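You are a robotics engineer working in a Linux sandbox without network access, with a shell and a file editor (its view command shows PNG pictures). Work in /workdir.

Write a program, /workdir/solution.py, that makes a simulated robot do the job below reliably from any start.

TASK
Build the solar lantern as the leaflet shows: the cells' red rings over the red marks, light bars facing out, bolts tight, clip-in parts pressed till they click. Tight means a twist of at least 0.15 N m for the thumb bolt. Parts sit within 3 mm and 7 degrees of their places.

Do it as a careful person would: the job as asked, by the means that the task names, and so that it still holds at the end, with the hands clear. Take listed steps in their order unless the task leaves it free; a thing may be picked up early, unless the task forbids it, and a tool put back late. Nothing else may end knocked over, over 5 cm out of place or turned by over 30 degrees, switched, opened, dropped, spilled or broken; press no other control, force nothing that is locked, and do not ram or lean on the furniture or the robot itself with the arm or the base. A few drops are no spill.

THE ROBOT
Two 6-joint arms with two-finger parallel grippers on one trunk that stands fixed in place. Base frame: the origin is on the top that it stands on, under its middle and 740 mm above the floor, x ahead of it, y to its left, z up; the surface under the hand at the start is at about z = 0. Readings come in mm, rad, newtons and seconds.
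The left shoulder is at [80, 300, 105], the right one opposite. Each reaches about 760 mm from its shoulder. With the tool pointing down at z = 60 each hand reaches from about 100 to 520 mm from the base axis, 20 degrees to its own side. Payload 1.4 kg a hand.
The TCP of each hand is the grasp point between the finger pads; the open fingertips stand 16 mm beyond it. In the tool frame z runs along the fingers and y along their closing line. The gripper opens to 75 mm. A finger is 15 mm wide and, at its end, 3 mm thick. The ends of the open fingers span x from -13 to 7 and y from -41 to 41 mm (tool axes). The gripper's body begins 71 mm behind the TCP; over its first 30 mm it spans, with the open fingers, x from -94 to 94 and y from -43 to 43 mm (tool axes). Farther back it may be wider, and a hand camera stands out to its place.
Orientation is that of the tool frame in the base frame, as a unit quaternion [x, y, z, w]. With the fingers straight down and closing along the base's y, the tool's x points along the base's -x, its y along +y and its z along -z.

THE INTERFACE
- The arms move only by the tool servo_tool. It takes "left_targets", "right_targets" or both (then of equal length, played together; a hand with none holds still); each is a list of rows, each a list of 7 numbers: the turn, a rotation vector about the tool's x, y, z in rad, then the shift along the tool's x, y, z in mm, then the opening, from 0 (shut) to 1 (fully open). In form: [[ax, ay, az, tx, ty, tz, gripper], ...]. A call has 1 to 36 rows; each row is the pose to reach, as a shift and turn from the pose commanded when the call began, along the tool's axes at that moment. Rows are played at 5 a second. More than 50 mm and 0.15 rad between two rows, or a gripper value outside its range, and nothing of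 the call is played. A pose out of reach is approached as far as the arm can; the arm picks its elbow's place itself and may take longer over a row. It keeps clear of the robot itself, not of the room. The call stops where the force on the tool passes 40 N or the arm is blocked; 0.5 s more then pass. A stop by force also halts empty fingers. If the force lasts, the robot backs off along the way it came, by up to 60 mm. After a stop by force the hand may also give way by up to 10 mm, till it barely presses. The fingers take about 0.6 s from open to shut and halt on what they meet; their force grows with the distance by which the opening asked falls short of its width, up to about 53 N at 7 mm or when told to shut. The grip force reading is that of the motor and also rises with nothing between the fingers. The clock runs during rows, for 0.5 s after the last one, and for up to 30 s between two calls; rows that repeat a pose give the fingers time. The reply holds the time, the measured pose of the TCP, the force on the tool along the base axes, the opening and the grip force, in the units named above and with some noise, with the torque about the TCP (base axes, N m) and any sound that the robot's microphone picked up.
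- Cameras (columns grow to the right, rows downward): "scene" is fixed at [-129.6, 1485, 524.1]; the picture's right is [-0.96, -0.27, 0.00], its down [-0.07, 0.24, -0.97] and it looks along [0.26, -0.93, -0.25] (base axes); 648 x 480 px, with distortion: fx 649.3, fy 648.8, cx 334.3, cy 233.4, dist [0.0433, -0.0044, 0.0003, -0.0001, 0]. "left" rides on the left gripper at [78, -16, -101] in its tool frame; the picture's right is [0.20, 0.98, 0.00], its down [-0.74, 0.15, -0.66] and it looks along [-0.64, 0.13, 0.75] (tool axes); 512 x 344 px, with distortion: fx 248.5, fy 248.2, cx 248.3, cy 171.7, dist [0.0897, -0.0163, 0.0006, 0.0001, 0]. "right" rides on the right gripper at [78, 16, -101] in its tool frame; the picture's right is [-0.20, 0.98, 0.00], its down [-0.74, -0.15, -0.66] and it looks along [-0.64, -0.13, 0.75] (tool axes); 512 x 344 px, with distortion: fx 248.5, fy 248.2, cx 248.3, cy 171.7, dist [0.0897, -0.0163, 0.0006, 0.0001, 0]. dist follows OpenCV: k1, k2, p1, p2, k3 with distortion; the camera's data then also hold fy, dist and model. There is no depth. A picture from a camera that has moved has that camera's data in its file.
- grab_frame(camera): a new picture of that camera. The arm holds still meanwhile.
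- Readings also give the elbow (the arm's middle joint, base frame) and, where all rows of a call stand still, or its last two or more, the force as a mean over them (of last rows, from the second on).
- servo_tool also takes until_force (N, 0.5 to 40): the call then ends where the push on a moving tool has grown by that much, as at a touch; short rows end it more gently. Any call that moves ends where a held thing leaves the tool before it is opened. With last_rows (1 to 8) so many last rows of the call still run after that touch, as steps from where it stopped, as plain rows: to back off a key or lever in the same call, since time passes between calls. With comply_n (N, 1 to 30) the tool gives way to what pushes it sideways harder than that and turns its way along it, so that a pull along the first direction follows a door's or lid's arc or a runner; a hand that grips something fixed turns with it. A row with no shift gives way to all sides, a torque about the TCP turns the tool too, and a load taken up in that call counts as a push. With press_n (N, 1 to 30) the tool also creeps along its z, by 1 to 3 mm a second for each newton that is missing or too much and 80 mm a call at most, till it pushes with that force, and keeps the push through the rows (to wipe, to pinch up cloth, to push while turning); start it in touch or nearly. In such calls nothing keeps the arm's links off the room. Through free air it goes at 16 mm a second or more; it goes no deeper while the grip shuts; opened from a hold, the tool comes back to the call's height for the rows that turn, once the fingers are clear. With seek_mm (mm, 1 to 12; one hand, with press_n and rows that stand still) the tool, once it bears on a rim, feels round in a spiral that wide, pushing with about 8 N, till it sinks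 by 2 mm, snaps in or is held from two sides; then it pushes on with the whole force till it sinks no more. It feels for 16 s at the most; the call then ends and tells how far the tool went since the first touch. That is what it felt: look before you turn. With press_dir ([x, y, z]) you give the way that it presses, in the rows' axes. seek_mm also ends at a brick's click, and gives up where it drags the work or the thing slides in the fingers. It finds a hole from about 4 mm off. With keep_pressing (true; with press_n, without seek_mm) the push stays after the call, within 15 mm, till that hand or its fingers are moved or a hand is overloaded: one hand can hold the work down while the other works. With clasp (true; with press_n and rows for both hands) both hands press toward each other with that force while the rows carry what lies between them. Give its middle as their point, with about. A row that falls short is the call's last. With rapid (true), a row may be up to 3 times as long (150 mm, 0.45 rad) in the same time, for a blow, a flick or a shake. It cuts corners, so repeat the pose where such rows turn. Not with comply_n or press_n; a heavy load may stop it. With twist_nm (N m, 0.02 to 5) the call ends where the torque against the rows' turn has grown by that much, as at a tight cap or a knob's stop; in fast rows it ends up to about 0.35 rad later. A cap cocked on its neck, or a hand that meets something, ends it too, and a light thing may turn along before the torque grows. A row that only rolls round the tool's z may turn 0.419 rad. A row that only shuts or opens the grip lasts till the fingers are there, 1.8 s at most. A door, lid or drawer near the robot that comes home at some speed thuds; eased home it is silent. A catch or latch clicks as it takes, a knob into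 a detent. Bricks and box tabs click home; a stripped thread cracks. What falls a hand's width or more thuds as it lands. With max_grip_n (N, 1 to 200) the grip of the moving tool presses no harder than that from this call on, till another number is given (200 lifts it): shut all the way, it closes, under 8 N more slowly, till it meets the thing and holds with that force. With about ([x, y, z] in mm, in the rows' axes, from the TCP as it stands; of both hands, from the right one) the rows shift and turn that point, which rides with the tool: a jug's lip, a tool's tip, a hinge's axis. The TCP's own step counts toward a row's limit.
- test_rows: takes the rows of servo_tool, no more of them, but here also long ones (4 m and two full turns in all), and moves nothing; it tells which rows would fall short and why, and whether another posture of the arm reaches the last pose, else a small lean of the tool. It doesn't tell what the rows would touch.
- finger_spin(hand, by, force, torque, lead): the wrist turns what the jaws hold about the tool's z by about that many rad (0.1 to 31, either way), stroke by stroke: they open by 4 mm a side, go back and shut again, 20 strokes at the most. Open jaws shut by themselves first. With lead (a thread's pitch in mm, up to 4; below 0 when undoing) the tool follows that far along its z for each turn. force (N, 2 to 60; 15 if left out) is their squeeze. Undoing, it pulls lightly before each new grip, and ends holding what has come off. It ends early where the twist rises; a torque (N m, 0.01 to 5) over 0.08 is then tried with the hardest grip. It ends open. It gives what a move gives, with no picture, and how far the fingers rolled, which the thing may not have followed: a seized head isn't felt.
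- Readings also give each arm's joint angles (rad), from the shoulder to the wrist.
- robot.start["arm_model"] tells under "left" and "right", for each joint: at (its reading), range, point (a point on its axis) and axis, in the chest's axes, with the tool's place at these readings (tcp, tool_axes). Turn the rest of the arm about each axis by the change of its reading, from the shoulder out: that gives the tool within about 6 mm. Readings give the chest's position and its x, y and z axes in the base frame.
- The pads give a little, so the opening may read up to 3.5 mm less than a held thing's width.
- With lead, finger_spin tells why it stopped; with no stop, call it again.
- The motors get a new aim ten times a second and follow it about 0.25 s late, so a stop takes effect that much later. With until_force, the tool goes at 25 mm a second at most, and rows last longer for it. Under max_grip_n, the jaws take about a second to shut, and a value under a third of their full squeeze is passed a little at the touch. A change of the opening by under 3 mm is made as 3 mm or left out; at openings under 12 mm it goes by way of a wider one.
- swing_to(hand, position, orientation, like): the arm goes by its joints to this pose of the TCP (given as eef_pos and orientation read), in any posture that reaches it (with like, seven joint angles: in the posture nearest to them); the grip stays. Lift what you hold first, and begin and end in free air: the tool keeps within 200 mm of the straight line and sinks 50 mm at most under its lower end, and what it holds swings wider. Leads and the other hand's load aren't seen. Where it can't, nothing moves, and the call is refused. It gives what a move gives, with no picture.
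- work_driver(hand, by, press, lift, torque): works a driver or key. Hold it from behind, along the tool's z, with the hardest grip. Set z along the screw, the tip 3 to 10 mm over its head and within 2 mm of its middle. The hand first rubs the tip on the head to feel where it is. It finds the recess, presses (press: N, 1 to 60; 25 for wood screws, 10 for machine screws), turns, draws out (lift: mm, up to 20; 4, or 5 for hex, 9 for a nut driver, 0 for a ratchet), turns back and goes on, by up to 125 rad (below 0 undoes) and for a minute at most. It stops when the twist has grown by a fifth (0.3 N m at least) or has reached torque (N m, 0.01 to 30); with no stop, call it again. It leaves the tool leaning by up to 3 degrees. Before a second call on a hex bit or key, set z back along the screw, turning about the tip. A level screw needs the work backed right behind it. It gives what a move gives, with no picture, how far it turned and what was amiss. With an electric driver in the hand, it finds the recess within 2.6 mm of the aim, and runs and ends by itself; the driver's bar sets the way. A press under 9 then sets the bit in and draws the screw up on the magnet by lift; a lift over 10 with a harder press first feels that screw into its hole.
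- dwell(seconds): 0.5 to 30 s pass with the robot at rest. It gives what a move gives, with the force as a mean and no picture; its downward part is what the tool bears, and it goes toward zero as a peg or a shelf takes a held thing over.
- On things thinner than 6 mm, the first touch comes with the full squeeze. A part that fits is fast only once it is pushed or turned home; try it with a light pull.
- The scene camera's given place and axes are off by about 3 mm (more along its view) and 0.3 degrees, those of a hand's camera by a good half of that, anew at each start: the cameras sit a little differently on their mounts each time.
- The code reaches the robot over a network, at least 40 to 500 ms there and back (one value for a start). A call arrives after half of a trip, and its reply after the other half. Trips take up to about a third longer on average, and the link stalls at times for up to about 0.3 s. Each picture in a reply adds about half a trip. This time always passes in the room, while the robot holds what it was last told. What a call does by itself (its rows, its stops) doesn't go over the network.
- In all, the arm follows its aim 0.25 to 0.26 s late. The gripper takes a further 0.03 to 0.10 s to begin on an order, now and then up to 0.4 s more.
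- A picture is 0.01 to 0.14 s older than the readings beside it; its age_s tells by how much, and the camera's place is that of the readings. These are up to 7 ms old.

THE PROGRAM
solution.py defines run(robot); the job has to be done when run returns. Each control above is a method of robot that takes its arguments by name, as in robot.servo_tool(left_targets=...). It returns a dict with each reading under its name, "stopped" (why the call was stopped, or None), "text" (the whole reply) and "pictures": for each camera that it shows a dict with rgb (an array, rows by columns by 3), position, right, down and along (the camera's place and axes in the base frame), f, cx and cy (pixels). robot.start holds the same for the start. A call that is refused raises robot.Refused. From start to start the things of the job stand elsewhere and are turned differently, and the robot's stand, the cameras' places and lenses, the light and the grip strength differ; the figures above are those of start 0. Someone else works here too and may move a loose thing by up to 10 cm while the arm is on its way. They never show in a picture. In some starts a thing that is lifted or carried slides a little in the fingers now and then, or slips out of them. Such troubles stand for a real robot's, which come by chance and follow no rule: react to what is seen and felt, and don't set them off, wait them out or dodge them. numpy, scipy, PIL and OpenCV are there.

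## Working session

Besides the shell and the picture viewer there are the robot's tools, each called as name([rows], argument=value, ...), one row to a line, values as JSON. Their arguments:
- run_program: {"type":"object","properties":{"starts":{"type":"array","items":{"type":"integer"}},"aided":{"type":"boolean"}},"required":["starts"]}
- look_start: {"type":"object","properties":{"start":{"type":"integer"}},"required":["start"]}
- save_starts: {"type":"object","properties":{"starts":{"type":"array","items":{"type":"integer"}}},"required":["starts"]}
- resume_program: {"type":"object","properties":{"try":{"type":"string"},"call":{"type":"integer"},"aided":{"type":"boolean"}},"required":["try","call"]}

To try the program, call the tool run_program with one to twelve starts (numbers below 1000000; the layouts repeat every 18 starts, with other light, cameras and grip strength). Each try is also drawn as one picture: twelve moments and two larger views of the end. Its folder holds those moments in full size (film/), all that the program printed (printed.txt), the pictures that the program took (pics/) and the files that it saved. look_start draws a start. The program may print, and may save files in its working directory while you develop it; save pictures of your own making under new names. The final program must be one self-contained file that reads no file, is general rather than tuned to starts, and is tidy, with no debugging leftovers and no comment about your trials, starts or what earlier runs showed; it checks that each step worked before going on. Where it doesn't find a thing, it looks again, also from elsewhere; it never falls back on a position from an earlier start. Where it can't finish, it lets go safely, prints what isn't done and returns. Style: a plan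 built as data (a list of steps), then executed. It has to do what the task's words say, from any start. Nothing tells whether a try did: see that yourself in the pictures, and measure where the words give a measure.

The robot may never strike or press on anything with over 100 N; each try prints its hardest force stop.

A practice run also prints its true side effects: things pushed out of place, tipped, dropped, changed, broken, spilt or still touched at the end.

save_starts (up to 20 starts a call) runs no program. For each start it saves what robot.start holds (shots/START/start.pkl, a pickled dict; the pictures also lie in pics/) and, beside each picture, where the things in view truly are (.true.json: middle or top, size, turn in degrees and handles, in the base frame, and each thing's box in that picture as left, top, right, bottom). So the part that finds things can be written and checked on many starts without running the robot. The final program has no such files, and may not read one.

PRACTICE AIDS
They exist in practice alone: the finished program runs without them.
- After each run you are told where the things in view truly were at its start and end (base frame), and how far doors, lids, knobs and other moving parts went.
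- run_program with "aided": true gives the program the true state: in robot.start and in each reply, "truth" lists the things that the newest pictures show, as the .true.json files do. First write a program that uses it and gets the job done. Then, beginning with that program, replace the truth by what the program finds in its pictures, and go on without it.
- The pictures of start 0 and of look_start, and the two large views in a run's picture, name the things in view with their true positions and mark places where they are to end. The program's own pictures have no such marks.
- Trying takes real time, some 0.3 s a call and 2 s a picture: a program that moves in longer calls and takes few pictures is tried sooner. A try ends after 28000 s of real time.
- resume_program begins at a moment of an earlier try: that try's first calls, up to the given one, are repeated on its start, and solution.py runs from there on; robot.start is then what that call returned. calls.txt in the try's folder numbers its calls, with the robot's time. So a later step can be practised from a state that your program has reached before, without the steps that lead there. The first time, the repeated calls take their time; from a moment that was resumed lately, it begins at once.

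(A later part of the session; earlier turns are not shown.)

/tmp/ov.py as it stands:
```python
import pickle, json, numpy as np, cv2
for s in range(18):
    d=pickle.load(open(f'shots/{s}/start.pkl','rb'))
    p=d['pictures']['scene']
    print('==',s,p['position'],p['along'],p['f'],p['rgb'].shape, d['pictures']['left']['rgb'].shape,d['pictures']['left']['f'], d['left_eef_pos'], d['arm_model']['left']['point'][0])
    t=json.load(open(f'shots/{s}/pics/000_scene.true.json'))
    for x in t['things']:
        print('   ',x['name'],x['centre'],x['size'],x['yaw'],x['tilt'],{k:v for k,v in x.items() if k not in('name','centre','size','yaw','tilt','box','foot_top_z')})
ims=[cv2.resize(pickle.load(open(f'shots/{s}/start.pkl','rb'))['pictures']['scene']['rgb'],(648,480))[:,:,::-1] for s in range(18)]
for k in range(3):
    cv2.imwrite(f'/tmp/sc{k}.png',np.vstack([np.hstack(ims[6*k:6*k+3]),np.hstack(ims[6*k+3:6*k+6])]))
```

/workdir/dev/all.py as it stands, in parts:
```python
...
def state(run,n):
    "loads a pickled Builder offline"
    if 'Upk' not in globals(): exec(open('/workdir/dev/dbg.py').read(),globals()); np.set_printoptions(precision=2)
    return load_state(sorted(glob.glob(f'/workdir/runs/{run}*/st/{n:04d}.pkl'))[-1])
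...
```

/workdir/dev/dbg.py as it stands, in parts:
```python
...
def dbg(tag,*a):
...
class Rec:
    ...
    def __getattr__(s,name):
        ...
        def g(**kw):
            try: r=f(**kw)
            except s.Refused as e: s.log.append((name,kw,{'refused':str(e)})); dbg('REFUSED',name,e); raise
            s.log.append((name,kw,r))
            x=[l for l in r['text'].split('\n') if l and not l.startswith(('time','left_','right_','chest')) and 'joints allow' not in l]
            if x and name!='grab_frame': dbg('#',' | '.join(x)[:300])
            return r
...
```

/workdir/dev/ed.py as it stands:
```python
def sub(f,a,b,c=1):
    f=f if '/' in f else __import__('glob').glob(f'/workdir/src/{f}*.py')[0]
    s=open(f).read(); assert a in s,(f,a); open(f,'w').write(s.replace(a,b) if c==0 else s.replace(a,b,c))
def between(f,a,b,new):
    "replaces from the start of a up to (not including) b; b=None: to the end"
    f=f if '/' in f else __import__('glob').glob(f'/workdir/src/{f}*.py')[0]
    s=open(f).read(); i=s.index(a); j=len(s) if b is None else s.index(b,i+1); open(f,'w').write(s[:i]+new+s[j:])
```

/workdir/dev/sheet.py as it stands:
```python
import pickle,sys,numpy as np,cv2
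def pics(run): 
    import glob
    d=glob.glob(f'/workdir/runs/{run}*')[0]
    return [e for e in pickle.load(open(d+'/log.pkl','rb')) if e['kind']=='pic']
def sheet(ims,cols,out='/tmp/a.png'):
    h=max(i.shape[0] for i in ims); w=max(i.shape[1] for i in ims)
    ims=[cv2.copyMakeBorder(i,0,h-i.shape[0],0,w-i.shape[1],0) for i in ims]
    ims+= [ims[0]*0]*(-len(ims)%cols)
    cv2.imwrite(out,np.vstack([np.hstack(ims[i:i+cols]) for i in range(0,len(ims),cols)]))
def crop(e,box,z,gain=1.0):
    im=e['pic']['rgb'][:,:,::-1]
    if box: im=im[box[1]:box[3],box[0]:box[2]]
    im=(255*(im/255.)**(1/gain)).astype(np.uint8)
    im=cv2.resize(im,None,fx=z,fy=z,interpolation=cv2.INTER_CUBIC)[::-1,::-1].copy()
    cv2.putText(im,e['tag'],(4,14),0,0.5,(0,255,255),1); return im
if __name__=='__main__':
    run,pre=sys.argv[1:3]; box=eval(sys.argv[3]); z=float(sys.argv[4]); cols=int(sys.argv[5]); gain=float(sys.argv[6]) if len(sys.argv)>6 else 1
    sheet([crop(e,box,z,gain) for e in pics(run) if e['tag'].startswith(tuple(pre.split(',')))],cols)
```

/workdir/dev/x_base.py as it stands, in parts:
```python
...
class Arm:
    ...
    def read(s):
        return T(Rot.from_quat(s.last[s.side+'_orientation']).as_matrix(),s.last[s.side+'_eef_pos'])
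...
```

```bash
cd /workdir; grep -v -e ' let off' -e ' at \[' runs/017_start0/dbg.txt | cut -c1-170 | awk '$1>50 && $1<400'
```

```text
51 pre l [0.70] [-0.1  0.3  0.   0.   0.1 -0.1]
51 STATE survey t=85
51 plan first cell left c5.7 w65 | lean 0 x0 o75 c0.9 | lean 0 x0 o75 c1.6
53 pre l [0.89 0.68] [-0.4 -1.5  0.6 -0.1  1.6  1.3]
57 width 64.00 65.00
59 held l 0.70 5.40 [-0.4 -0.5 -0.2 -0.   1.4  1.6]
63 sight l 0.76 [0.78] 5.10 [ 2.6 -0.2 22.4] [ 0.2 -0.1 -0.5]
63 sight r 0.74 [0.66] 8.81 [ 2.5  0.4 23.1] [ 0.2 -0.2 -0.4]
66 sight l 0.76 [0.75] 0.73 [-0.8 -1.  12. ] [-0.1  0.  -0.2]
66 sight r 0.75 [0.63] 11.53 [-0.9 -0.7 12.3] [-0.1  0.  -0.3]
70 peck [0. 0.] [ 0.1 -0.8 11.7] [ 0.6 -0.7  6.5] [-0.2 -0.3 -0.2]
73 peck [-0.3  0.3] [ 0.2 -0.3 10.2] [ 0.5 -0.8  5.9] [-0.2 -0.4 -0.1]
74 # heard: snap
74 pushed [-0.3 -0.  -5.8] [ 1.1 -1.3  9. ]
76 pushed [-0.9 -0.9 -1.4] [ 2.  -1.1 17. ]
78 pushed [-1.9 -0.3 -2.5] [ 0.7 -0.3 26.1]
80 pushed [-1.2 -0.2 -1.5] [ 1.   0.  25.4]
81 pressed [ 0.6 -0.9 -0.1]
86 after l [0.75] 0.86 [-0.  -0.2 -0.2  0.   0.9 -0.2]
86 after r [0.75] 0.76 [-0.1 -0.2 -0.3 -0.  -0.   0.2]
86 STATE first cell t=110
86 plan shift cell left c4.3 w65 | lean 6 x0 o75 c1.2 | lean 6 x0 o75 c0.6
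88 pre l [0.72 0.71] [ 0.4 -0.1 -0.  -0.  -0.2 -0.1]
92 width 64.00 65.00
94 held l 0.56 5.94 [ 0.2 -1.2 -2.1 -0.9  0.2 -0.6]
95 # stopped in row 11 (left hand): the held thing left the tool; the commanded pose is now the measured one
95 SETBACK the cell slipped out of the fingers
98 search l True [373.3 303.2   9.2]
98 plan shift cell left c6.1 w18 | lean 24 x0 o36 c1.3 | lean 24 x0 o30 c1.0
100 pre l [0.68] [-0.9  0.8  0.   0.   0.   0.1]
106 width 16.70 18.40
108 held l 0.62 13.43 [-2.3  0.  -2.1  0.  -0.  -0.1]
110 sight l 0.71
112 down [-0.4 -0.3  2.3 -0.  -0.  -0. ]
116 pre l [0.76] [ 0.   0.3  0.   0.  -0.  -0.1]
116 plan second cell left c5.6 w65 | lean 0 x0 o75 c0.9 | lean 0 x0 o75 c1.6
118 pre l [0.79] [ 0.5 -0.1  0.   0.   0.   0. ]
124 width 63.80 65.00
126 held l 0.79 0.75 [-0.1  0.  -0.4 -0.1 -0.   0.4]
131 sight l 0.70 [0.72] 3.18 [-0.6 -0.8 20.9] [-0.3  0.7 -0.3]
131 sight r 0.74 [0.76] 5.34 [-0.7 -0.  21.5] [-0.3  0.6 -0.1]
134 sight l 0.77 [0.68] 0.90 [-1.6 -0.4 11.5] [ 0.4  0.2 -0.6]
134 sight r 0.73 [0.70] 4.88 [-1.5 -0.1 11.8] [ 0.4  0.2 -0.2]
137 peck [0. 0.] [-1.4 -0.3 10.9] [ 0.1  0.9 10.2] [ 0.  -0.   0.2]
140 peck [-0.3  0.3] [ 2.9 -2.5 15.2] [ 0.5 -0.3  6.4] [ 0.2 -0.4 -0.3]
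141 # heard: snap
141 pushed [-0.  -0.1 -6.4] [ 1.3 -1.4  7.7]
143 pushed [-1.  -0.9 -1.5] [ 0.1  1.2 15.3]
145 pushed [-1.7 -0.9 -1.6] [ 0.   1.3 26.5]
147 pushed [-0.8 -0.2 -1.3] [ 0.4 -0.1 25.5]
148 pressed [ 0.2 -0.8 -0.3]
153 after l [0.72] 0.89 [-0.2 -0.1  0.3  0.   1.3 -0.6]
153 after r [0.73] 0.70 [-0.2 -0.2 -0.1 -0.   0.3 -0.1]
153 STATE second cell t=164
153 plan dimmer board left c6.4 w13 | lean 0 x0 o31 c0.8 | lean 0 x0 o19 c2.3
155 pre l [0.89 0.74] [ 0.1  0.1 -0.1  0.1 -0.3  1.3]
161 width 11.90 13
163 held l 0.65 3.97 [ 0.1 -2.   0.   0.3 -0.1 -0.6]
167 sight l 0.57 [0.72] 7.80 [-1.2 -0.5 17.1] [0.2 0.2 0.3]
167 sight r 0.64 [0.74] 32.22 [-0.8  0.9 18.5] [ 0.2 -0.3  0.7]
170 sight l 0.59 [0.67] 5.40 [-3.  -0.3  7.4] [0.1 0.2 0.1]
170 sight r 0.67 [0.78] 8.83 [-2.   0.6  7.4] [0.2 0.1 0.4]
172 peck [0. 0.] [-0.2 -0.   5. ] [-0.5 -0.3  2.3] [0.1 0.  0. ]
175 peck [-0.3  0.3] [-0.8  0.5  4.9] [-1.1  0.7  2.5] [0.1 0.  0. ]
178 peck [ 0.1 -0.6] [ 0.2 -1.5  5.4] [ 2.   1.  -0.4] [ 0.3 -0.4  0.4]
179 pushed [-0.6 -0.  -0.5] [ 2.  -2.9 13. ]
181 pushed [-0.5 -0.1 -1. ] [ 1.9 -1.9 18.4]
183 pushed [-2.1  0.4 -2.4] [-0.2 -0.1 26.2]
185 pushed [-3.3  2.  -7. ] [-0.1  0.2 35.4]
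186 pressed [ 0.4 -0.3 -0.8]
191 after l [0.75] 0.77 [-0.1 -0.1 -0.1  0.3  0.3  0.5]
191 after r [0.79] 0.60 [-0.1 -0.3  0.1 -0.1  0.4  0.5]
191 STATE dimmer board t=188
191 plan deck left c2.9 w56 | lean 12 x0 o74 c0.8 | lean 12 x0 o68 c0.6
193 pre l [0.57] [ 1.7  4.  -0.  -0.   0.   0.1]
197 width 55.80 56
199 held l 0.55 9.22 [-2.7  0.  -0.4 -0.1 -0.2  0.2]
204 sight l 0.64 [None] 2.25 [-2.3  3.1 39.7] [0.2 0.4 0.2]
204 sight r 0.67 [0.70] 33.00 [-1.3  5.  39.9] [ 0.3  0.1 -0.5]
207 sight l 0.64 [None] 1.70 [-2.3  0.8 34.4] [0.1 0.4 0.2]
207 sight r 0.56 [0.64] 15.07 [-1.9  1.6 34.3] [ 0.1  0.2 -0.2]
213 peck [0. 0.] [-1.1 -0.4 33. ] [1.4 0.6 4.5] [ 0.1 -0.1  0.2]
216 peck [-0.3  0.3] [1.1 0.5 7.3] [0.9 1.6 3.2] [ 0.3 -0.6 -0.1]
219 peck [ 0.1 -0.6] [-0.2 -0.4  6. ] [ 0.2 -0.9  4.5] [ 0.  -0.2 -0.2]
222 peck [0.4 0.6] [0.4 1.  7.8] [-0.3 -0.4  4.5] [-0.3 -0.2 -0.1]
225 peck [-0.8 -0.1] [-1.7 -1.2  7. ] [1.5 0.2 4.8] [-0.1 -0.4  0.1]
228 sight l 0.64 [None] 1.89 [-1.5  0.7  5.7] [ 0.2 -0.  -0.1]
228 sight r 0.69 [0.59] 12.92 [-1.1  0.8  5.5] [ 0.4 -0.1 -0.3]
230 peck [ 0.8 -0.5] [-0.2 -1.4  8.2] [ 2.3 -0.2  4.6] [ 0.  -0.5  0.2]
233 peck [-0.3  1. ] [-0.5  1.4  6.1] [1.  0.1 4.6] [-0.1 -0.5 -0.1]
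236 peck [-0.5 -1. ] [ 0.  -1.   6.9] [ 0.6 -1.3  4.4] [-0.  -0.5  0.1]
238 peck [1.1 0.4] [1.1 0.7 6.9] [ 2.6 -0.3  4.5] [-0.  -0.4  0.1]
241 peck [-1.2  0.5] [-2.1  0.3  7.5] [ 1.3 -0.2  4.6] [-0.1 -0.6 -0. ]
243 peck [ 0.6 -1.2] [ 0.4 -1.1  6.6] [ 2.  -1.9  4.7] [ 0.2 -0.6 -0.3]
246 sight l 0.61 [None] 1.33 [-0.3  2.6  6.5] [-0.1 -0.  -0. ]
246 sight r 0.69 [0.68] 10.36 [-1.   1.9  6.4] [-0.2  0.1  0.2]
248 peck [0.4 1.3] [-0.2  2.   7. ] [2.3 1.8 2.6] [ 0.2 -0.3  0.1]
251 peck [-1.3 -0.7] [-1.7 -0.4  6. ] [-0.6 -1.   4.5] [ 0.1 -0.3 -0.1]
254 peck [ 1.5 -0.3] [ 0.9 -0.3  5.9] [ 1.4  0.9 -0.4] [ 0.5 -0.2 -0.1]
255 pushed [-1.1  0.7 -0.9] [ 0.7 -1.1 11.6]
257 pushed [-1.9  1.8 -1.6] [ 1.4 -1.7 17.9]
259 pushed [-3.5  5.  -5.3] [ 1.1 -1.1 25.9]
261 pushed [-4.   6.7 -7.2] [ 2.2 -2.9 38.1]
262 pressed [-0.3  2.1 -1.2]
267 after l [None 0.75] 0.75 [ 0.2  1.1  0.7  0.7 -0.3 -0.2]
267 after r [0.63 0.73] 0.72 [-0.  -0.   0.1  0.4 -0.3  0.6]
267 STATE deck t=301
267 plan shift stopper left c7.3 w20 | lean 6 x0 o38 c2.6 | lean 6 x0 o32 c1.2
270 pre l [0.81] [ 0.  -0.8 -0.2  0.2  0.  -0. ]
276 width 19.00 20
278 held l 0.69 19.49 [ 2.1  0.3  4.   0.5 -3.5  0.3]
280 sight l 0.39
282 down [ 1.2 -1.3 -0.5  0.   0.  -0. ]
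286 pre l [0.65] [ 0.   0.5 -0.2  1.8  0.   0. ]
286 plan shift stopper left c7.7 w20 | lean 36 x0 o38 c2.0 | lean 49 x0 o32 c1.9
288 pre l [0.79] [-0.  -0.5  0.8 -0.7  0.  -0. ]
292 width 18.70 20
294 held l 0.81 5.14 [ 0.5 -0.3  0.6  0.1 -1.2 -0.2]
296 sight l 0.64
298 down [ 1.   0.6  1.1 -0.  -0.   0. ]
302 pre l [0.61] [-0.3  0.5  0.   0.  -0.   1.6]
302 plan port stopper left c5.2 w20 | lean 0 x0 o38 c0.6 | lean 1 x0 o32 c1.2
304 pre l [0.78] [-0.8 -1.  -0.  -0.  -0.  -1.2]
309 width 19.00 20
311 held l 0.72 2.52 [-1.5  0.1  0.   0.3  0.9 -0.5]
315 sight l 0.51 [None 0.80] 4.40 [-0.7  1.7 16.7] [ 0.4 -0.7  0.7]
315 sight r None [0.60 0.71] 4.40 [-0.7  1.6 16.6] [ 0.4 -0.8  0.5]
318 sight l 0.49 [None 0.79] 2.04 [-2.2  0.3  9. ] [0.4 0.1 0.1]
318 sight r None [0.66 0.70] 2.04 [-1.8  0.4  9. ] [0.4 0.1 0.2]
321 peck [0. 0.] [-0.9 -0.2  7.8] [ 1.1 -0.9  3.8] [-0.2 -0.2 -0.5]
322 pushed [-1.   0.5 -0.4] [-0.6 -1.9 13.2]
324 pushed [-1.1  1.  -1.1] [ 0.6 -1.5 17.6]
326 pushed [-2.6  4.2 -5.6] [ 0.6 -0.6 25.4]
328 pushed [-2.2  5.3 -6.3] [ 0.7 -1.4 27.9]
329 pressed [-0.2 -0.2  3.7]
334 after l [None 0.75] 0.67 [ 0.8  0.1  4.5  0.2 -1.6  0.9]
334 after r [0.63 0.69] 0.49 [ 1.4  0.2  2.   1.1  2.7 -1.1]
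334 STATE port stopper t=376
334 plan dimmer knob left c4.6 w15 | lean 6 x0 o33 c1.0 | lean 6 x0 o27 c0.9
336 pre l [0.74] [ 0.8 -1.4  0.   0.   0.   9.3]
340 width 14.90 15.40
342 held l 0.79 4.01 [-1.1  0.4 -1.   0.3  1.2 -0.1]
346 sight l 0.78 [None 0.87] 13.97 [-0.2  1.7 20.8] [-1.3  1.5 -0.4]
346 sight r None [0.74 0.66] 13.97 [ 0.2  2.2 20.9] [-1.3  1.5 -0.3]
349 sight l 0.74 [None 0.87] 3.66 [ 1.1  2.5 11.7] [-0.3  0.5  0.2]
349 sight r None [0.75 0.66] 3.66 [ 0.8  2.4 11.7] [-0.3  0.5  0.2]
353 peck [0. 0.] [ 0.9 -0.1 11.1] [ 1.  -0.6 -1. ] [-0.1 -0.4 -0. ]
354 pushed [-0.   0.3 -0.9] [ 1.7 -1.  10.9]
356 # heard: snap
356 pushed [ 0.3  0.4 -2.2] [ 0.3 -0.2 16.9]
358 pushed [-1.   2.6 -2.9] [ 0.7 -0.3 26.1]
360 pushed [-1.5  3.9 -7.2] [ 1.4 -1.2 36.2]
361 pressed [ 1.  -0.6 -2.7]
366 after l [None 0.84] 0.82 [-0.6 -0.6  0.2 -2.2 -2.3  0. ]
366 after r [0.78 0.64] 0.80 [-0.3 -0.8 -0.5 -1.7 -1.2  0.1]
366 STATE dimmer knob t=411
366 plan lamp core left c2.4 w29 | lean 12 x0 o47 c0.6 | lean 12 x0 o41 c0.7
368 pre l [0.85] [-0.5 -0.5  0.   0.  -0.   0.2]
374 width 28.70 29.40
376 held l 0.85 0.43 [-0.4  0.  -0.8  0.   0.4  0.3]
381 sight l 0.80 [None 0.84] 66.28 [ 0.5 -0.4 21.7] [ 0.4 -0.5  0.2]
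381 sight r 0.67 [0.75 0.63] 62.40 [-0.2 -0.7 22. ] [ 1.  -0.5 -0.5]
384 sight l 0.78 [None 0.84] 4.03 [-0.2  0.2 18.1] [0.  0.2 0.1]
384 sight r 0.70 [0.75 0.64] 20.29 [-0.3  0.3 18.1] [-0.1  0.1 -0.2]
388 peck [0. 0.] [-0.5  1.2 13.8] [ 0.1 -0.3  0.8] [-0.1  0.1 -0.2]
389 pushed [ 0.4  0.5 -0.5] [-0.6 -0.7 11.8]
391 pushed [-0.1  0.7 -1. ] [-1.  -0.4 17.2]
393 pushed [-1.4  2.5 -4.1] [-0.2 -0.1 25.8]
395 pushed [-1.8  3.7 -6.5] [ 0.7 -1.5 37.4]
396 pressed [-0.4 -0.5  0.5]
```

```bash
cd /workdir; grep -v -e ' let off' -e ' at \[' runs/017_start0/dbg.txt | cut -c1-150 | awk '$1>=400' | grep -v pushed | head -130
```

```text
401 after l [None 0.83] 0.81 [ 0.5 -0.2  1.4 -0.2 -0.6  0.4]
401 after r [0.76 0.65] 0.72 [ 0.6 -0.2  1.1 -0.6 -0.3  0.4]
401 STATE lamp core t=452
401 plan light bar 1 right c3.9 w12 | lean 18 x0 o30 c0.6 | lean 18 x7 o24 c1.6
404 pre r [0.86 0.54] [-0.6  0.5  0.1  0.1  0.  -0.4]
408 width 10.90 12
410 held r 0.40 8.44 [-0.1 -1.1 -2.3 -1.   0.4  0.2]
414 sight r 0.50 [0.22 0.67 0.80] 4.84 [ 1.9  0.1 45.6] [ 0.3 -0.4 -0.2]
414 sight l 0.33 [0.79 0.72 0.74] 4.84 [ 1.8  0.2 45.5] [ 0.3 -0.4 -0.1]
417 sight r 0.57 [0.24 0.66 0.78] 2.69 [ 0.9  1.  36.4] [0.3 0.2 0.3]
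417 sight l 0.38 [0.81 0.73 0.75] 2.69 [ 0.9  1.  36.3] [0.3 0.2 0.3]
423 peck [0. 0.] [-0.2  0.4 36.3] [-0.3 -0.1  6. ] [-0.2 -0.   0. ]
428 after r [0.59 0.63 0.79] 0.63 [-0.1 -1.4 -0.5 -2.   0.7  0.6]
428 after l [0.75 0.74 0.76] 0.35 [-0.1 -1.4 -0.5 -2.   0.7  0.5]
428 poke right 0.89 10.00
434 touch [ 0.9  0.2 -0.5]
439 after r [0.43 0.79 0.82] 0.52 [-0.7 -1.6 -1.4 -2.8  1.3  2.5]
439 after l [0.78 0.75 0.77] 0.35 [-0.7 -1.6 -1.4 -2.8  1.3  2.4]
439 STATE light bar 1 t=494
439 plan light bar 2 right c5.3 w3 | lean 12 x0 o21 c0.8 | lean 12 x15 o15 c2.6
441 pre r [0.83 0.66] [ 1.2 -0.  -0.1  0.   0.   0.9]
445 width 2.00 3
447 held r 0.52 18.41 [-4.4  2.7  0.6  2.7  3.7  0.4]
451 sight r 0.37 [0.55 0.72 0.83] 18.41 [-0.6  2.1 44.8] [ 0.3  0.3 -0.4]
451 sight l 0.34 [0.83 0.74 0.76] 18.41 [-1.7  1.5 44.7] [ 0.3  0.3 -0.5]
454 sight r 0.46 [0.69 0.74 0.78] 10.45 [ 0.3  1.5 38. ] [-0.   0.6 -1.2]
454 sight l 0.35 [0.79 0.74 0.79] 10.45 [ 0.4  0.8 38. ] [-0.   0.6 -1.3]
457 peck [0. 0.] [-0.1  0.2 36.2] [ 0.2  1.1 29.9] [ 0.4 -0.4 -0. ]
460 peck [-0.3  0.3] [-0.6  0.7 33. ] [ 1.3  0.2 30.6] [ 0.7 -0.7 -0.2]
463 peck [ 0.1 -0.6] [ 0.7 -0.5 34.1] [-0.3  0.5 30.5] [ 0.3 -0.3  0.3]
466 peck [0.4 0.6] [ 0.   1.2 33.5] [ 2.5  1.1 30.4] [ 0.6 -0.5 -0.3]
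469 peck [-0.8 -0.1] [ 0.   0.2 33.2] [ 0.6 -0.3 30.6] [ 0.5 -0.6  0.1]
472 sight r 0.48 [0.78 0.72 0.83] 1.80 [ 0.6  1.8 32.4] [ 0.2 -0.   0.8]
472 sight l 0.38 [0.81 0.76 0.74] 52.03 [ 0.8 -3.2 29.6] [-2.1 -0.1  0.7]
475 peck [ 0.8 -0.5] [-0.  -0.9 29.7] [-1.1 -0.4  8.7] [-0.4  0.3  0.2]
480 after r [0.61 0.72 0.86] 0.70 [ 0.1 -0.5 -1.5 -1.3 -0.2 -0.1]
480 after l [0.76 0.75 0.76] 0.41 [-0.4 -0.5 -1.  -1.2  0.9 -0.7]
480 poke left 0.90 10.00
487 touch [ 1.9  0.4 -0.4]
492 after r [None None None] None [-0.4 -0.5 -1.  -1.2  0.9 -0.7]
492 after l [0.63 0.84 0.82] 0.50 [-0.4 -0.4 -0.2 -0.9  1.6 -1.6]
492 STATE light bar 2 t=558
492 plan light bar 3 right c4.9 w3 | lean 30 x0 o21 c0.7 | lean 30 x0 o15 c1.5
494 pre r [0.83 0.43] [-0.3 -0.1  0.  -0.  -0.   0.2]
494 SETBACK the bar is not where it was
496 search r True [ 371.3 -192.5   29.1]
496 plan light bar 3 right c4.9 w3 | lean 30 x0 o21 c0.7 | lean 30 x0 o15 c1.5
498 pre r [0.83 0.55] [-0.5  0.1  0.4  0.6 -0.2  0.3]
504 width 1.80 3
506 held r 0.49 1.33 [ 1.4  0.7 -0.6  0.5 -0.7 -0.1]
511 sight r 0.64 [None 0.81 0.76] 26.65 [-0.3  2.3 48.9] [ 0.4 -0.   1.7]
511 sight l 0.40 [0.82 0.74 0.78] 6.18 [-0.4  3.  48.1] [0.3 0.3 2. ]
514 sight r 0.51 [None 0.84 0.78] 6.14 [-0.8 -1.  35.9] [-0.2  0.6  0.5]
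514 sight l 0.45 [0.80 0.74 0.73] 1.50 [-0.7 -0.5 35.6] [-0.2  0.5  0.5]
520 peck [0. 0.] [ 0.1 -0.4 35.8] [-1.   0.4  1.8] [0.  0.1 0. ]
527 # stops so far: 1 | stopped in row 8 (right hand): the arm was blocked; the commanded pose is now the measured one
528 # stops so far: 1
528 pressed [-1.2  1.7 -1.4]
529 # stops so far: 1
530 # stops so far: 1
531 # stops so far: 1
531 adrift [ 0.3 -1.9 -1.2 -0.5  1.1  0.3]
533 after r [None 0.83 0.72] 0.39 [-0.1 -1.7  0.1 -0.8  1.9 -1.3]
533 after l [0.77 0.70 0.63] 0.43 [-0.7 -1.9 -0.5 -1.5  0.6  0.1]
533 STATE light bar 3 t=618
533 plan light bar 4 right c4.9 w3 | lean 18 x0 o21 c0.7 | lean 18 x7 o15 c1.9
534 # stops so far: 1
535 # stops so far: 1
536 pre r [0.81 0.39] [-0.3 -0.   0.1 -0.  -0.  -0.3]
536 SETBACK the bar is not where it was
537 # stops so far: 1
538 search r True [ 366.1 -233.3   29.4]
538 plan light bar 4 right c4.9 w3 | lean 17 x0 o21 c0.7 | lean 18 x7 o15 c1.9
539 # stops so far: 1
540 pre r [0.83 0.48] [-0.3  0.1  0.2 -0.7  0.   0.6]
541 # stops so far: 1
542 # stops so far: 1
543 # stops so far: 1
544 # stops so far: 1
545 # stops so far: 1
545 width 1.90 3
546 # stops so far: 1
547 held r 0.57 1.82 [ 3.7  0.4 -1.   0.3 -2.   0.1]
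548 # stops so far: 1
549 # stops so far: 1
550 # stops so far: 1
552 sight r 0.34 [None 0.72 0.69] 1.82 [ 3.4  1.3 48. ] [ 0.2 -0.3 -0. ]
552 sight l 0.38 [0.79 0.74 0.75] 6.50 [ 3.5 -0.4 49.7] [-0.5 -0.5 -0.9]
553 # stops so far: 1
555 sight r 0.27 [0.18 0.68 0.69] 6.50 [ 1.5 -0.6 36.4] [-0.2 -0.1 -0.2]
555 sight l 0.43 [0.80 0.72 0.68] 4.56 [ 1.1 -0.4 36.1] [-0.2 -0.1 -0.1]
556 # stops so far: 1
557 # stops so far: 1
558 # stops so far: 1
558 peck [0. 0.] [-0.8  0.3 35.7] [ 0.3  0.4 34.8] [ 0.6 -0.6 -0.1]
559 # stops so far: 1
560 # stops so far: 1
561 # stops so far: 1
561 peck [-0.3  0.3] [ 1.1 -0.4 37.6] [ 1.6  0.4 34.8] [ 0.6 -0.5  0. ]
562 # stops so far: 1
563 # stops so far: 1
564 # stops so far: 1
565 # stops so far: 1
566 # stops so far: 1
567 # stops so far: 1
567 peck [ 0.1 -0.6] [ 0.6 -1.6 37.9] [ 0.6 -2.1  5.2] [-0.3 -0.  -0.1]
568 # stops so far: 1
569 # stops so far: 1
570 # stops so far: 1
572 after r [0.46 0.65 0.57] 0.31 [0. 0. 0. 0. 0. 0.]
572 after l [0.76 0.73 0.73] 0.41 [-0.3 -0.6 -0.9 -0.8  1.   3.4]
572 poke right 0.89 10.00
573 # stops so far: 1
574 # stops so far: 1
575 # stops so far: 1
576 # stops so far: 1
577 # stops so far: 1
578 # stops so far: 1
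578 touch [-0.6  0.  -0.9]
579 # stops so far: 1
580 # stops so far: 1
581 # stops so far: 1
583 after r [None 0.82 0.69] 0.59 [-0.   0.   0.7  0.7  1.   1.4]
583 after l [0.83 0.74 0.74] 0.51 [ 0.3  0.2 -0.5  0.3 -0.   1. ]
583 STATE light bar 4 t=693
583 plan globe left c2.5 w49 | lean 24 x0 o67 c0.7 | lean 24 x0 o61 c0.6
584 # stops so far: 1
585 # stops so far: 1
586 pre l [0.90] [-1.   0.4  0.   0.   0.   0.2]
587 # stops so far: 1
```

View /workdir/runs/017_start0/film.png

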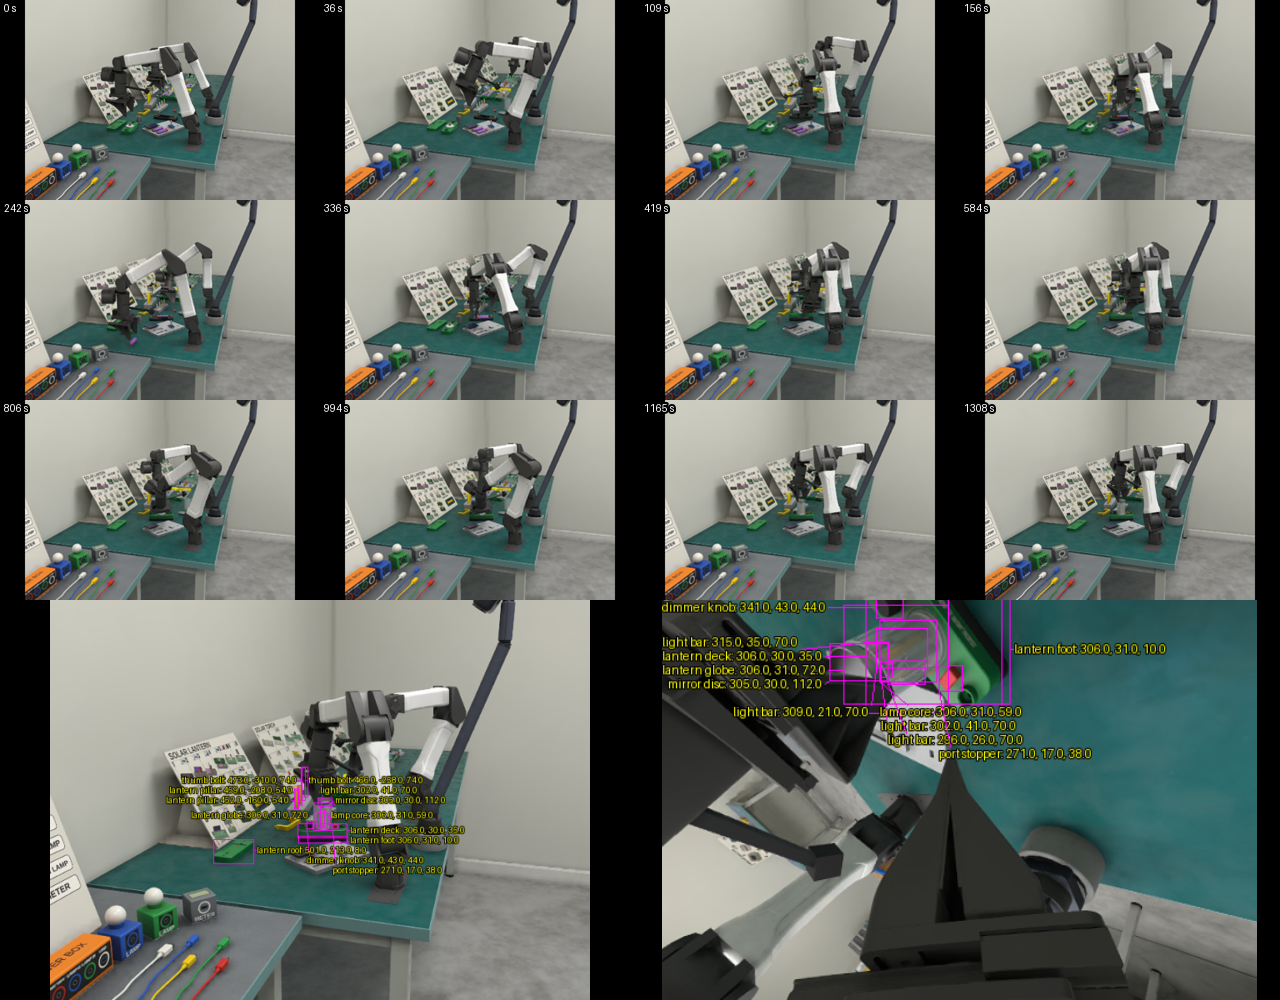

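```bash
cd /workdir; python3 - <<'E'
exec(open('dev/ed.py').read())
sub('dev/dbg.py',"('time','left_','right_','chest')","('time','left_','right_','chest','stops so far')")
E
cat > dev/lg.sh <<'E'
#!/bin/bash
# lg.sh RUN first last [egrep -v pattern]
grep -v -e ' let off' -e ' at \[' -e '# stops so far: [0-9]*$' $(ls -d /workdir/runs/$1* | tail -1)/dbg.txt | awk -v a=$2 -v b=$3 '$1>=a && $1<=b' | egrep -v "${4:-XXXX}" | cut -c1-150
E
chmod +x dev/lg.sh; dev/lg.sh 017 583 680; python3 dev/ov.py 017 400 640 7 230 only=sight,held,pre
```

```text
583 after r [None 0.82 0.69] 0.59 [-0.   0.   0.7  0.7  1.   1.4]
583 after l [0.83 0.74 0.74] 0.51 [ 0.3  0.2 -0.5  0.3 -0.   1. ]
583 STATE light bar 4 t=693
583 plan globe left c2.5 w49 | lean 24 x0 o67 c0.7 | lean 24 x0 o61 c0.6
586 pre l [0.90] [-1.   0.4  0.   0.   0.   0.2]
592 width 47.60 49.20
594 held l 0.85 1.52 [ 3.3 -5.8 -0.2 -0.9 -0.4  0. ]
598 sight l 0.73 [None 0.79] 1.35 [-3.9  3.5 69.3] [ 0.5  0.8 -0.2]
598 sight r 0.79 [0.72 0.77] 3.30 [-3.6  4.3 69.8] [ 0.5  0.9 -0. ]
601 sight l 0.72 [None 0.77] 0.33 [-0.2  0.4 64.6] [-0.1  0.1 -0. ]
601 sight r 0.83 [0.77 0.79] 7.67 [-0.2  0.1 64.7] [-0.1  0.1  0.1]
609 peck [0. 0.] [ 0.2  0.1 62.8] [ 2.  -0.3  1.1] [-0.  -0.1  0. ]
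610 pushed [ 0.2  0.7 -1. ] [ 0.4 -0.2 12.4]
612 pushed [-0.5  2.4 -1.6] [-0.3 -0.8 16.6]
614 # stops so far: 2, the hardest at 40 N | stopped in row 8 (left hand): the force on the tool passed its limit at 40 N (the readings are from after
614 pushed [ 0.5  0.3 -5.3] [ 1.4 -1.1 24.1]
615 # stops so far: 2, the hardest at 40 N
616 # stops so far: 2, the hardest at 40 N
616 pushed [ 0.   2.2 -1.2] [ 0.5 -0.6 13.2]
617 # stops so far: 2, the hardest at 40 N
617 pressed [ 3.   1.  -4.8]
618 # stops so far: 2, the hardest at 40 N
619 # stops so far: 2, the hardest at 40 N
620 # stops so far: 2, the hardest at 40 N
622 after l [0.74 0.73] 0.75 [ 0.6 -0.1  0.8 -0.2 -0.  -0.1]
622 after r [0.76 0.77] 0.80 [ 0.7  0.1  1.  -0.2 -0.  -0.3]
622 STATE globe t=766
622 plan mirror disc left c4.1 w49 | lean 12 x0 o67 c0.7 | lean 12 x0 o61 c0.9
623 # stops so far: 2, the hardest at 40 N
624 # stops so far: 2, the hardest at 40 N
625 # stops so far: 2, the hardest at 40 N
626 # stops so far: 2, the hardest at 40 N
627 pre l [0.83] [-0.7 -0.2  0.  -0.   0.  -0.1]
628 # stops so far: 2, the hardest at 40 N
629 # stops so far: 2, the hardest at 40 N
630 # stops so far: 2, the hardest at 40 N
631 # stops so far: 2, the hardest at 40 N
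632 # stops so far: 2, the hardest at 40 N
633 # stops so far: 2, the hardest at 40 N
633 width 47.50 49
634 # stops so far: 2, the hardest at 40 N
635 held l 0.89 2.66 [-0.3  0.9 -2.2  1.2 -0.3 -0.1]
636 # stops so far: 2, the hardest at 40 N
637 # stops so far: 2, the hardest at 40 N
639 sight l 0.84 [0.40 0.79 0.80] 0.99 [-0.2 -1.  20.1] [ 0.3  0.3 -0.3]
639 sight r 0.71 [0.61 0.65 0.73] 43.65 [-0.7  0.4 21.1] [ 0.6  0.8 -0.1]
640 # stops so far: 2, the hardest at 40 N
642 sight l 0.87 [0.50 0.82 0.79] 0.90 [ 0.2 -0.1 13.4] [-0.  -0.1 -0.1]
642 sight r 0.73 [0.78 0.65 0.70] 34.15 [ 0.1  0.3 13.4] [0.1 0.2 0. ]
643 # stops so far: 2, the hardest at 40 N
644 # stops so far: 2, the hardest at 40 N
645 # stops so far: 2, the hardest at 40 N
646 # stops so far: 2, the hardest at 40 N
646 peck [0. 0.] [-0.2  0.3 11.8] [-0.3 -0.2  2.8] [-0.4 -0.5 -0. ]
647 # stops so far: 2, the hardest at 40 N
648 # stops so far: 2, the hardest at 40 N
649 # stops so far: 2, the hardest at 40 N
649 peck [-0.3  0.3] [-0.  -0.3  5.5] [1.8 0.2 3.3] [-0.8 -0.9  0.2]
650 # stops so far: 2, the hardest at 40 N
651 # stops so far: 2, the hardest at 40 N
652 # stops so far: 2, the hardest at 40 N
652 peck [ 0.1 -0.6] [-0.1 -1.3  6.2] [ 1.6 -0.   3.5] [-0.7 -0.6  0.2]
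653 # stops so far: 2, the hardest at 40 N
654 # stops so far: 2, the hardest at 40 N
655 # stops so far: 2, the hardest at 40 N
655 peck [0.4 0.6] [0.7 0.3 6.7] [ 2.4 -3.3  5.3] [-1.3 -1.2 -0.1]
656 # stops so far: 2, the hardest at 40 N
657 # stops so far: 2, the hardest at 40 N
657 peck [-0.8 -0.1] [-1.1 -0.6  7.7] [-0.2  0.2  3.2] [-0.3 -0.1  0.2]
658 # stops so far: 2, the hardest at 40 N
660 sight l 0.85 [0.47 0.81 0.79] 3.11 [ 0.2 -0.5  5.3] [-0.2 -0.3 -0.1]
660 sight r 0.83 [0.68 0.63 0.73] 8.67 [0.5 0.2 5.4] [-0.2 -0.1 -2. ]
661 # stops so far: 2, the hardest at 40 N
662 # stops so far: 2, the hardest at 40 N
662 peck [ 0.8 -0.5] [ 0.8 -1.2  6.2] [ 3.4 -3.5  5.2] [-1.3 -1.  -0.1]
663 # stops so far: 2, the hardest at 40 N
664 # stops so far: 2, the hardest at 40 N
665 # stops so far: 2, the hardest at 40 N
665 peck [-0.3  1. ] [-0.3  0.4  6.8] [ 0.3 -0.   3.5] [-1.  -0.6  0. ]
666 # stops so far: 2, the hardest at 40 N
667 # stops so far: 2, the hardest at 40 N
667 peck [-0.5 -1. ] [-0.6 -0.8  6.1] [-0.7 -1.8  3.1] [-0.1 -0.3 -0.2]
668 # stops so far: 2, the hardest at 40 N
669 # stops so far: 2, the hardest at 40 N
670 # stops so far: 2, the hardest at 40 N
670 peck [1.1 0.4] [2.2 1.5 4.9] [ 0.2 -0.7  3.4] [-0.6 -0.6 -0.2]
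671 # stops so far: 2, the hardest at 40 N
672 # stops so far: 2, the hardest at 40 N
673 # stops so far: 2, the hardest at 40 N
673 peck [-1.2  0.5] [-1.2  1.   6.9] [-0.3 -0.3  3.3] [-0.5 -0.6 -0.1]
674 # stops so far: 2, the hardest at 40 N
675 # stops so far: 2, the hardest at 40 N
676 # stops so far: 2, the hardest at 40 N
676 peck [ 0.6 -1.2] [ 0.1 -1.4  5.4] [ 1.  -0.8  3.3] [-0.5 -0.3 -0. ]
677 # stops so far: 2, the hardest at 40 N
679 sight l 0.85 [0.55 0.81 0.80] 0.61 [-0.2  0.7  5.1] [ 0. -0.  0.]
679 sight r 0.78 [0.62 0.67 0.74] 8.51 [-0.   1.8  5.2] [ 0.2  0.1 -0.7]
680 # stops so far: 2, the hardest at 40 N
```

View /tmp/a.png

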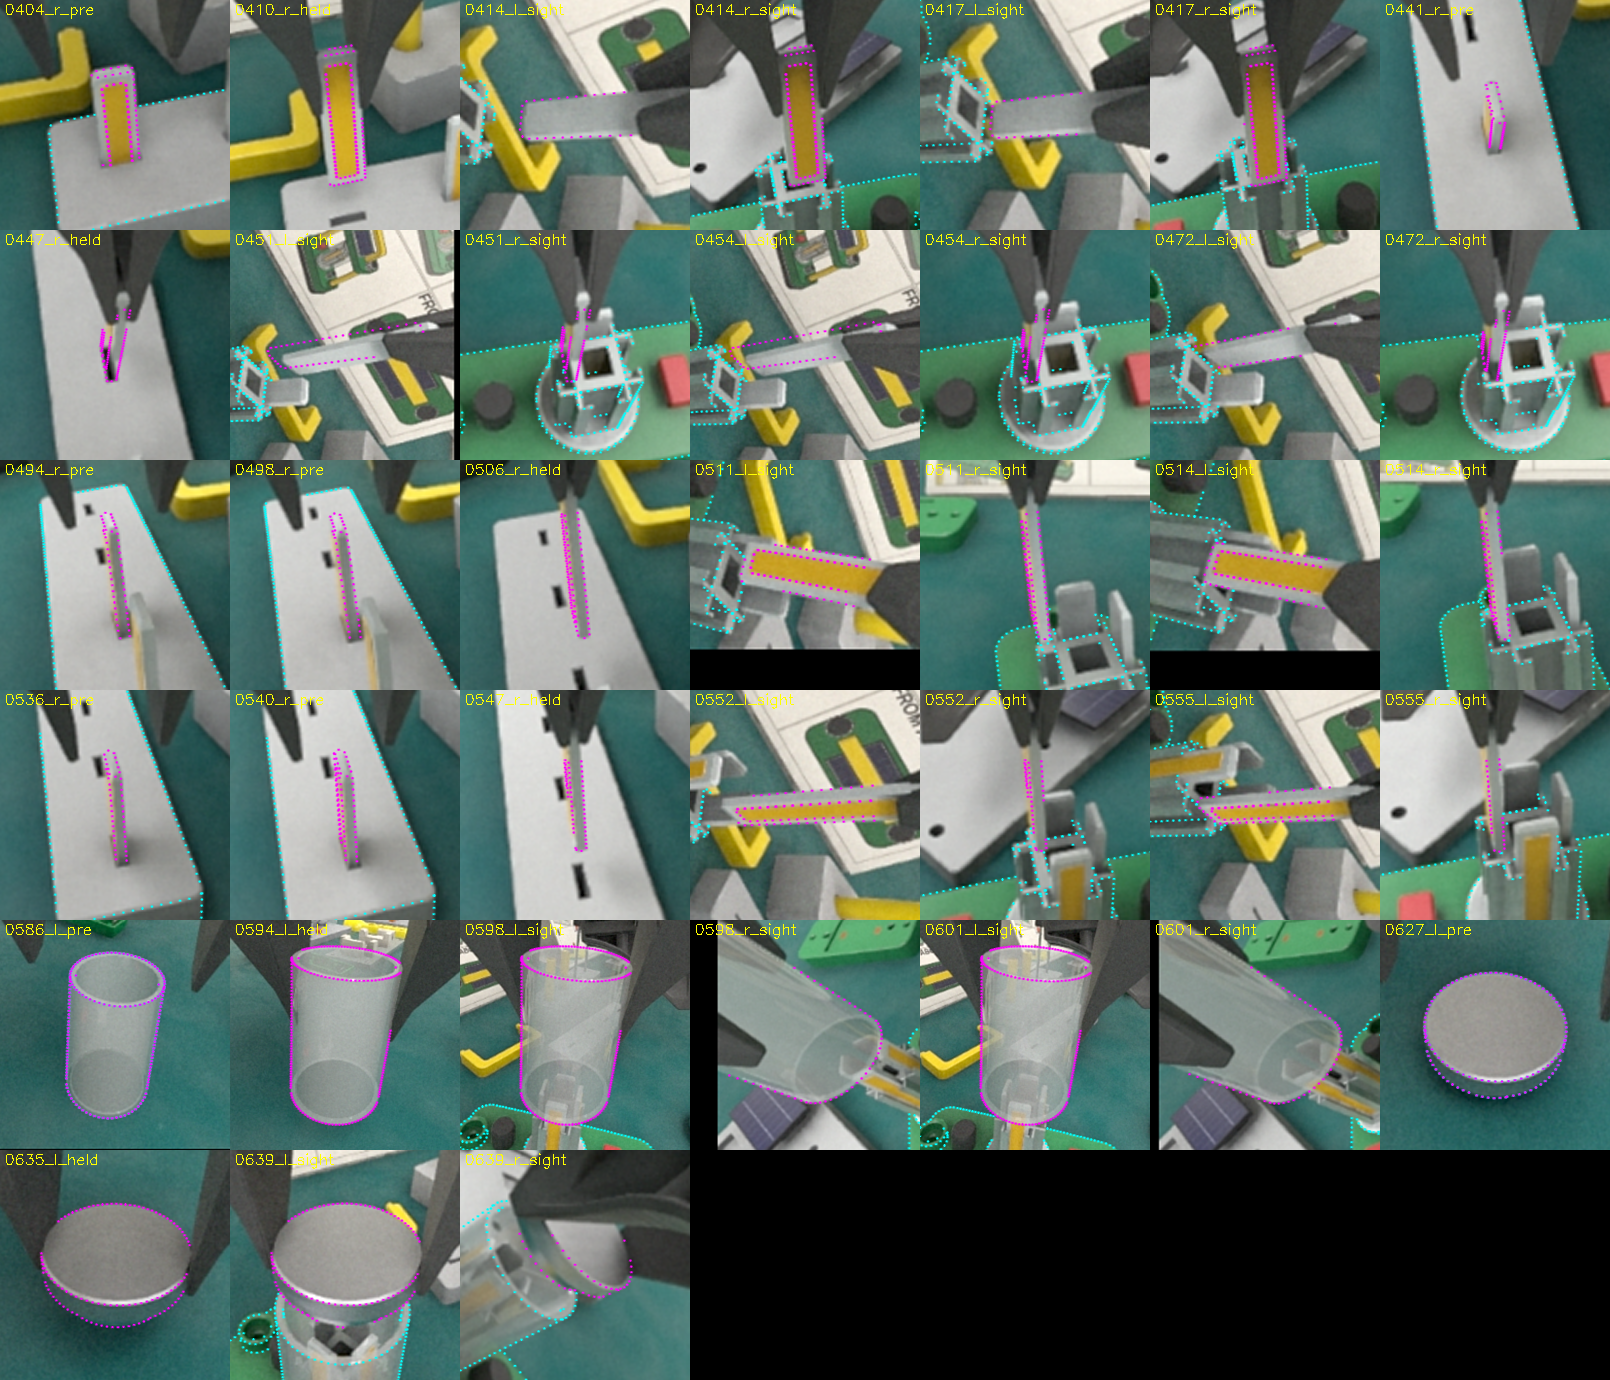

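```bash
cd /workdir; python3 - <<'E'
exec(open('dev/ed.py').read())
sub('dev/lg.sh',"'# stops so far: [0-9]*$'","'# stops so far: [^|]*$'")
E
python3 dev/ov.py 017 625 700 4 400 plain only=pre,held,0639,0660; cp /tmp/a.png /tmp/b.png; python3 dev/ov.py 017 625 700 4 400 only=0639,0660; python3 -c "
import cv2,numpy as np
cv2.imwrite('/tmp/a.png',np.vstack([cv2.imread('/tmp/b.png'),cv2.imread('/tmp/a.png')]))"
```

```text
(no output)
```

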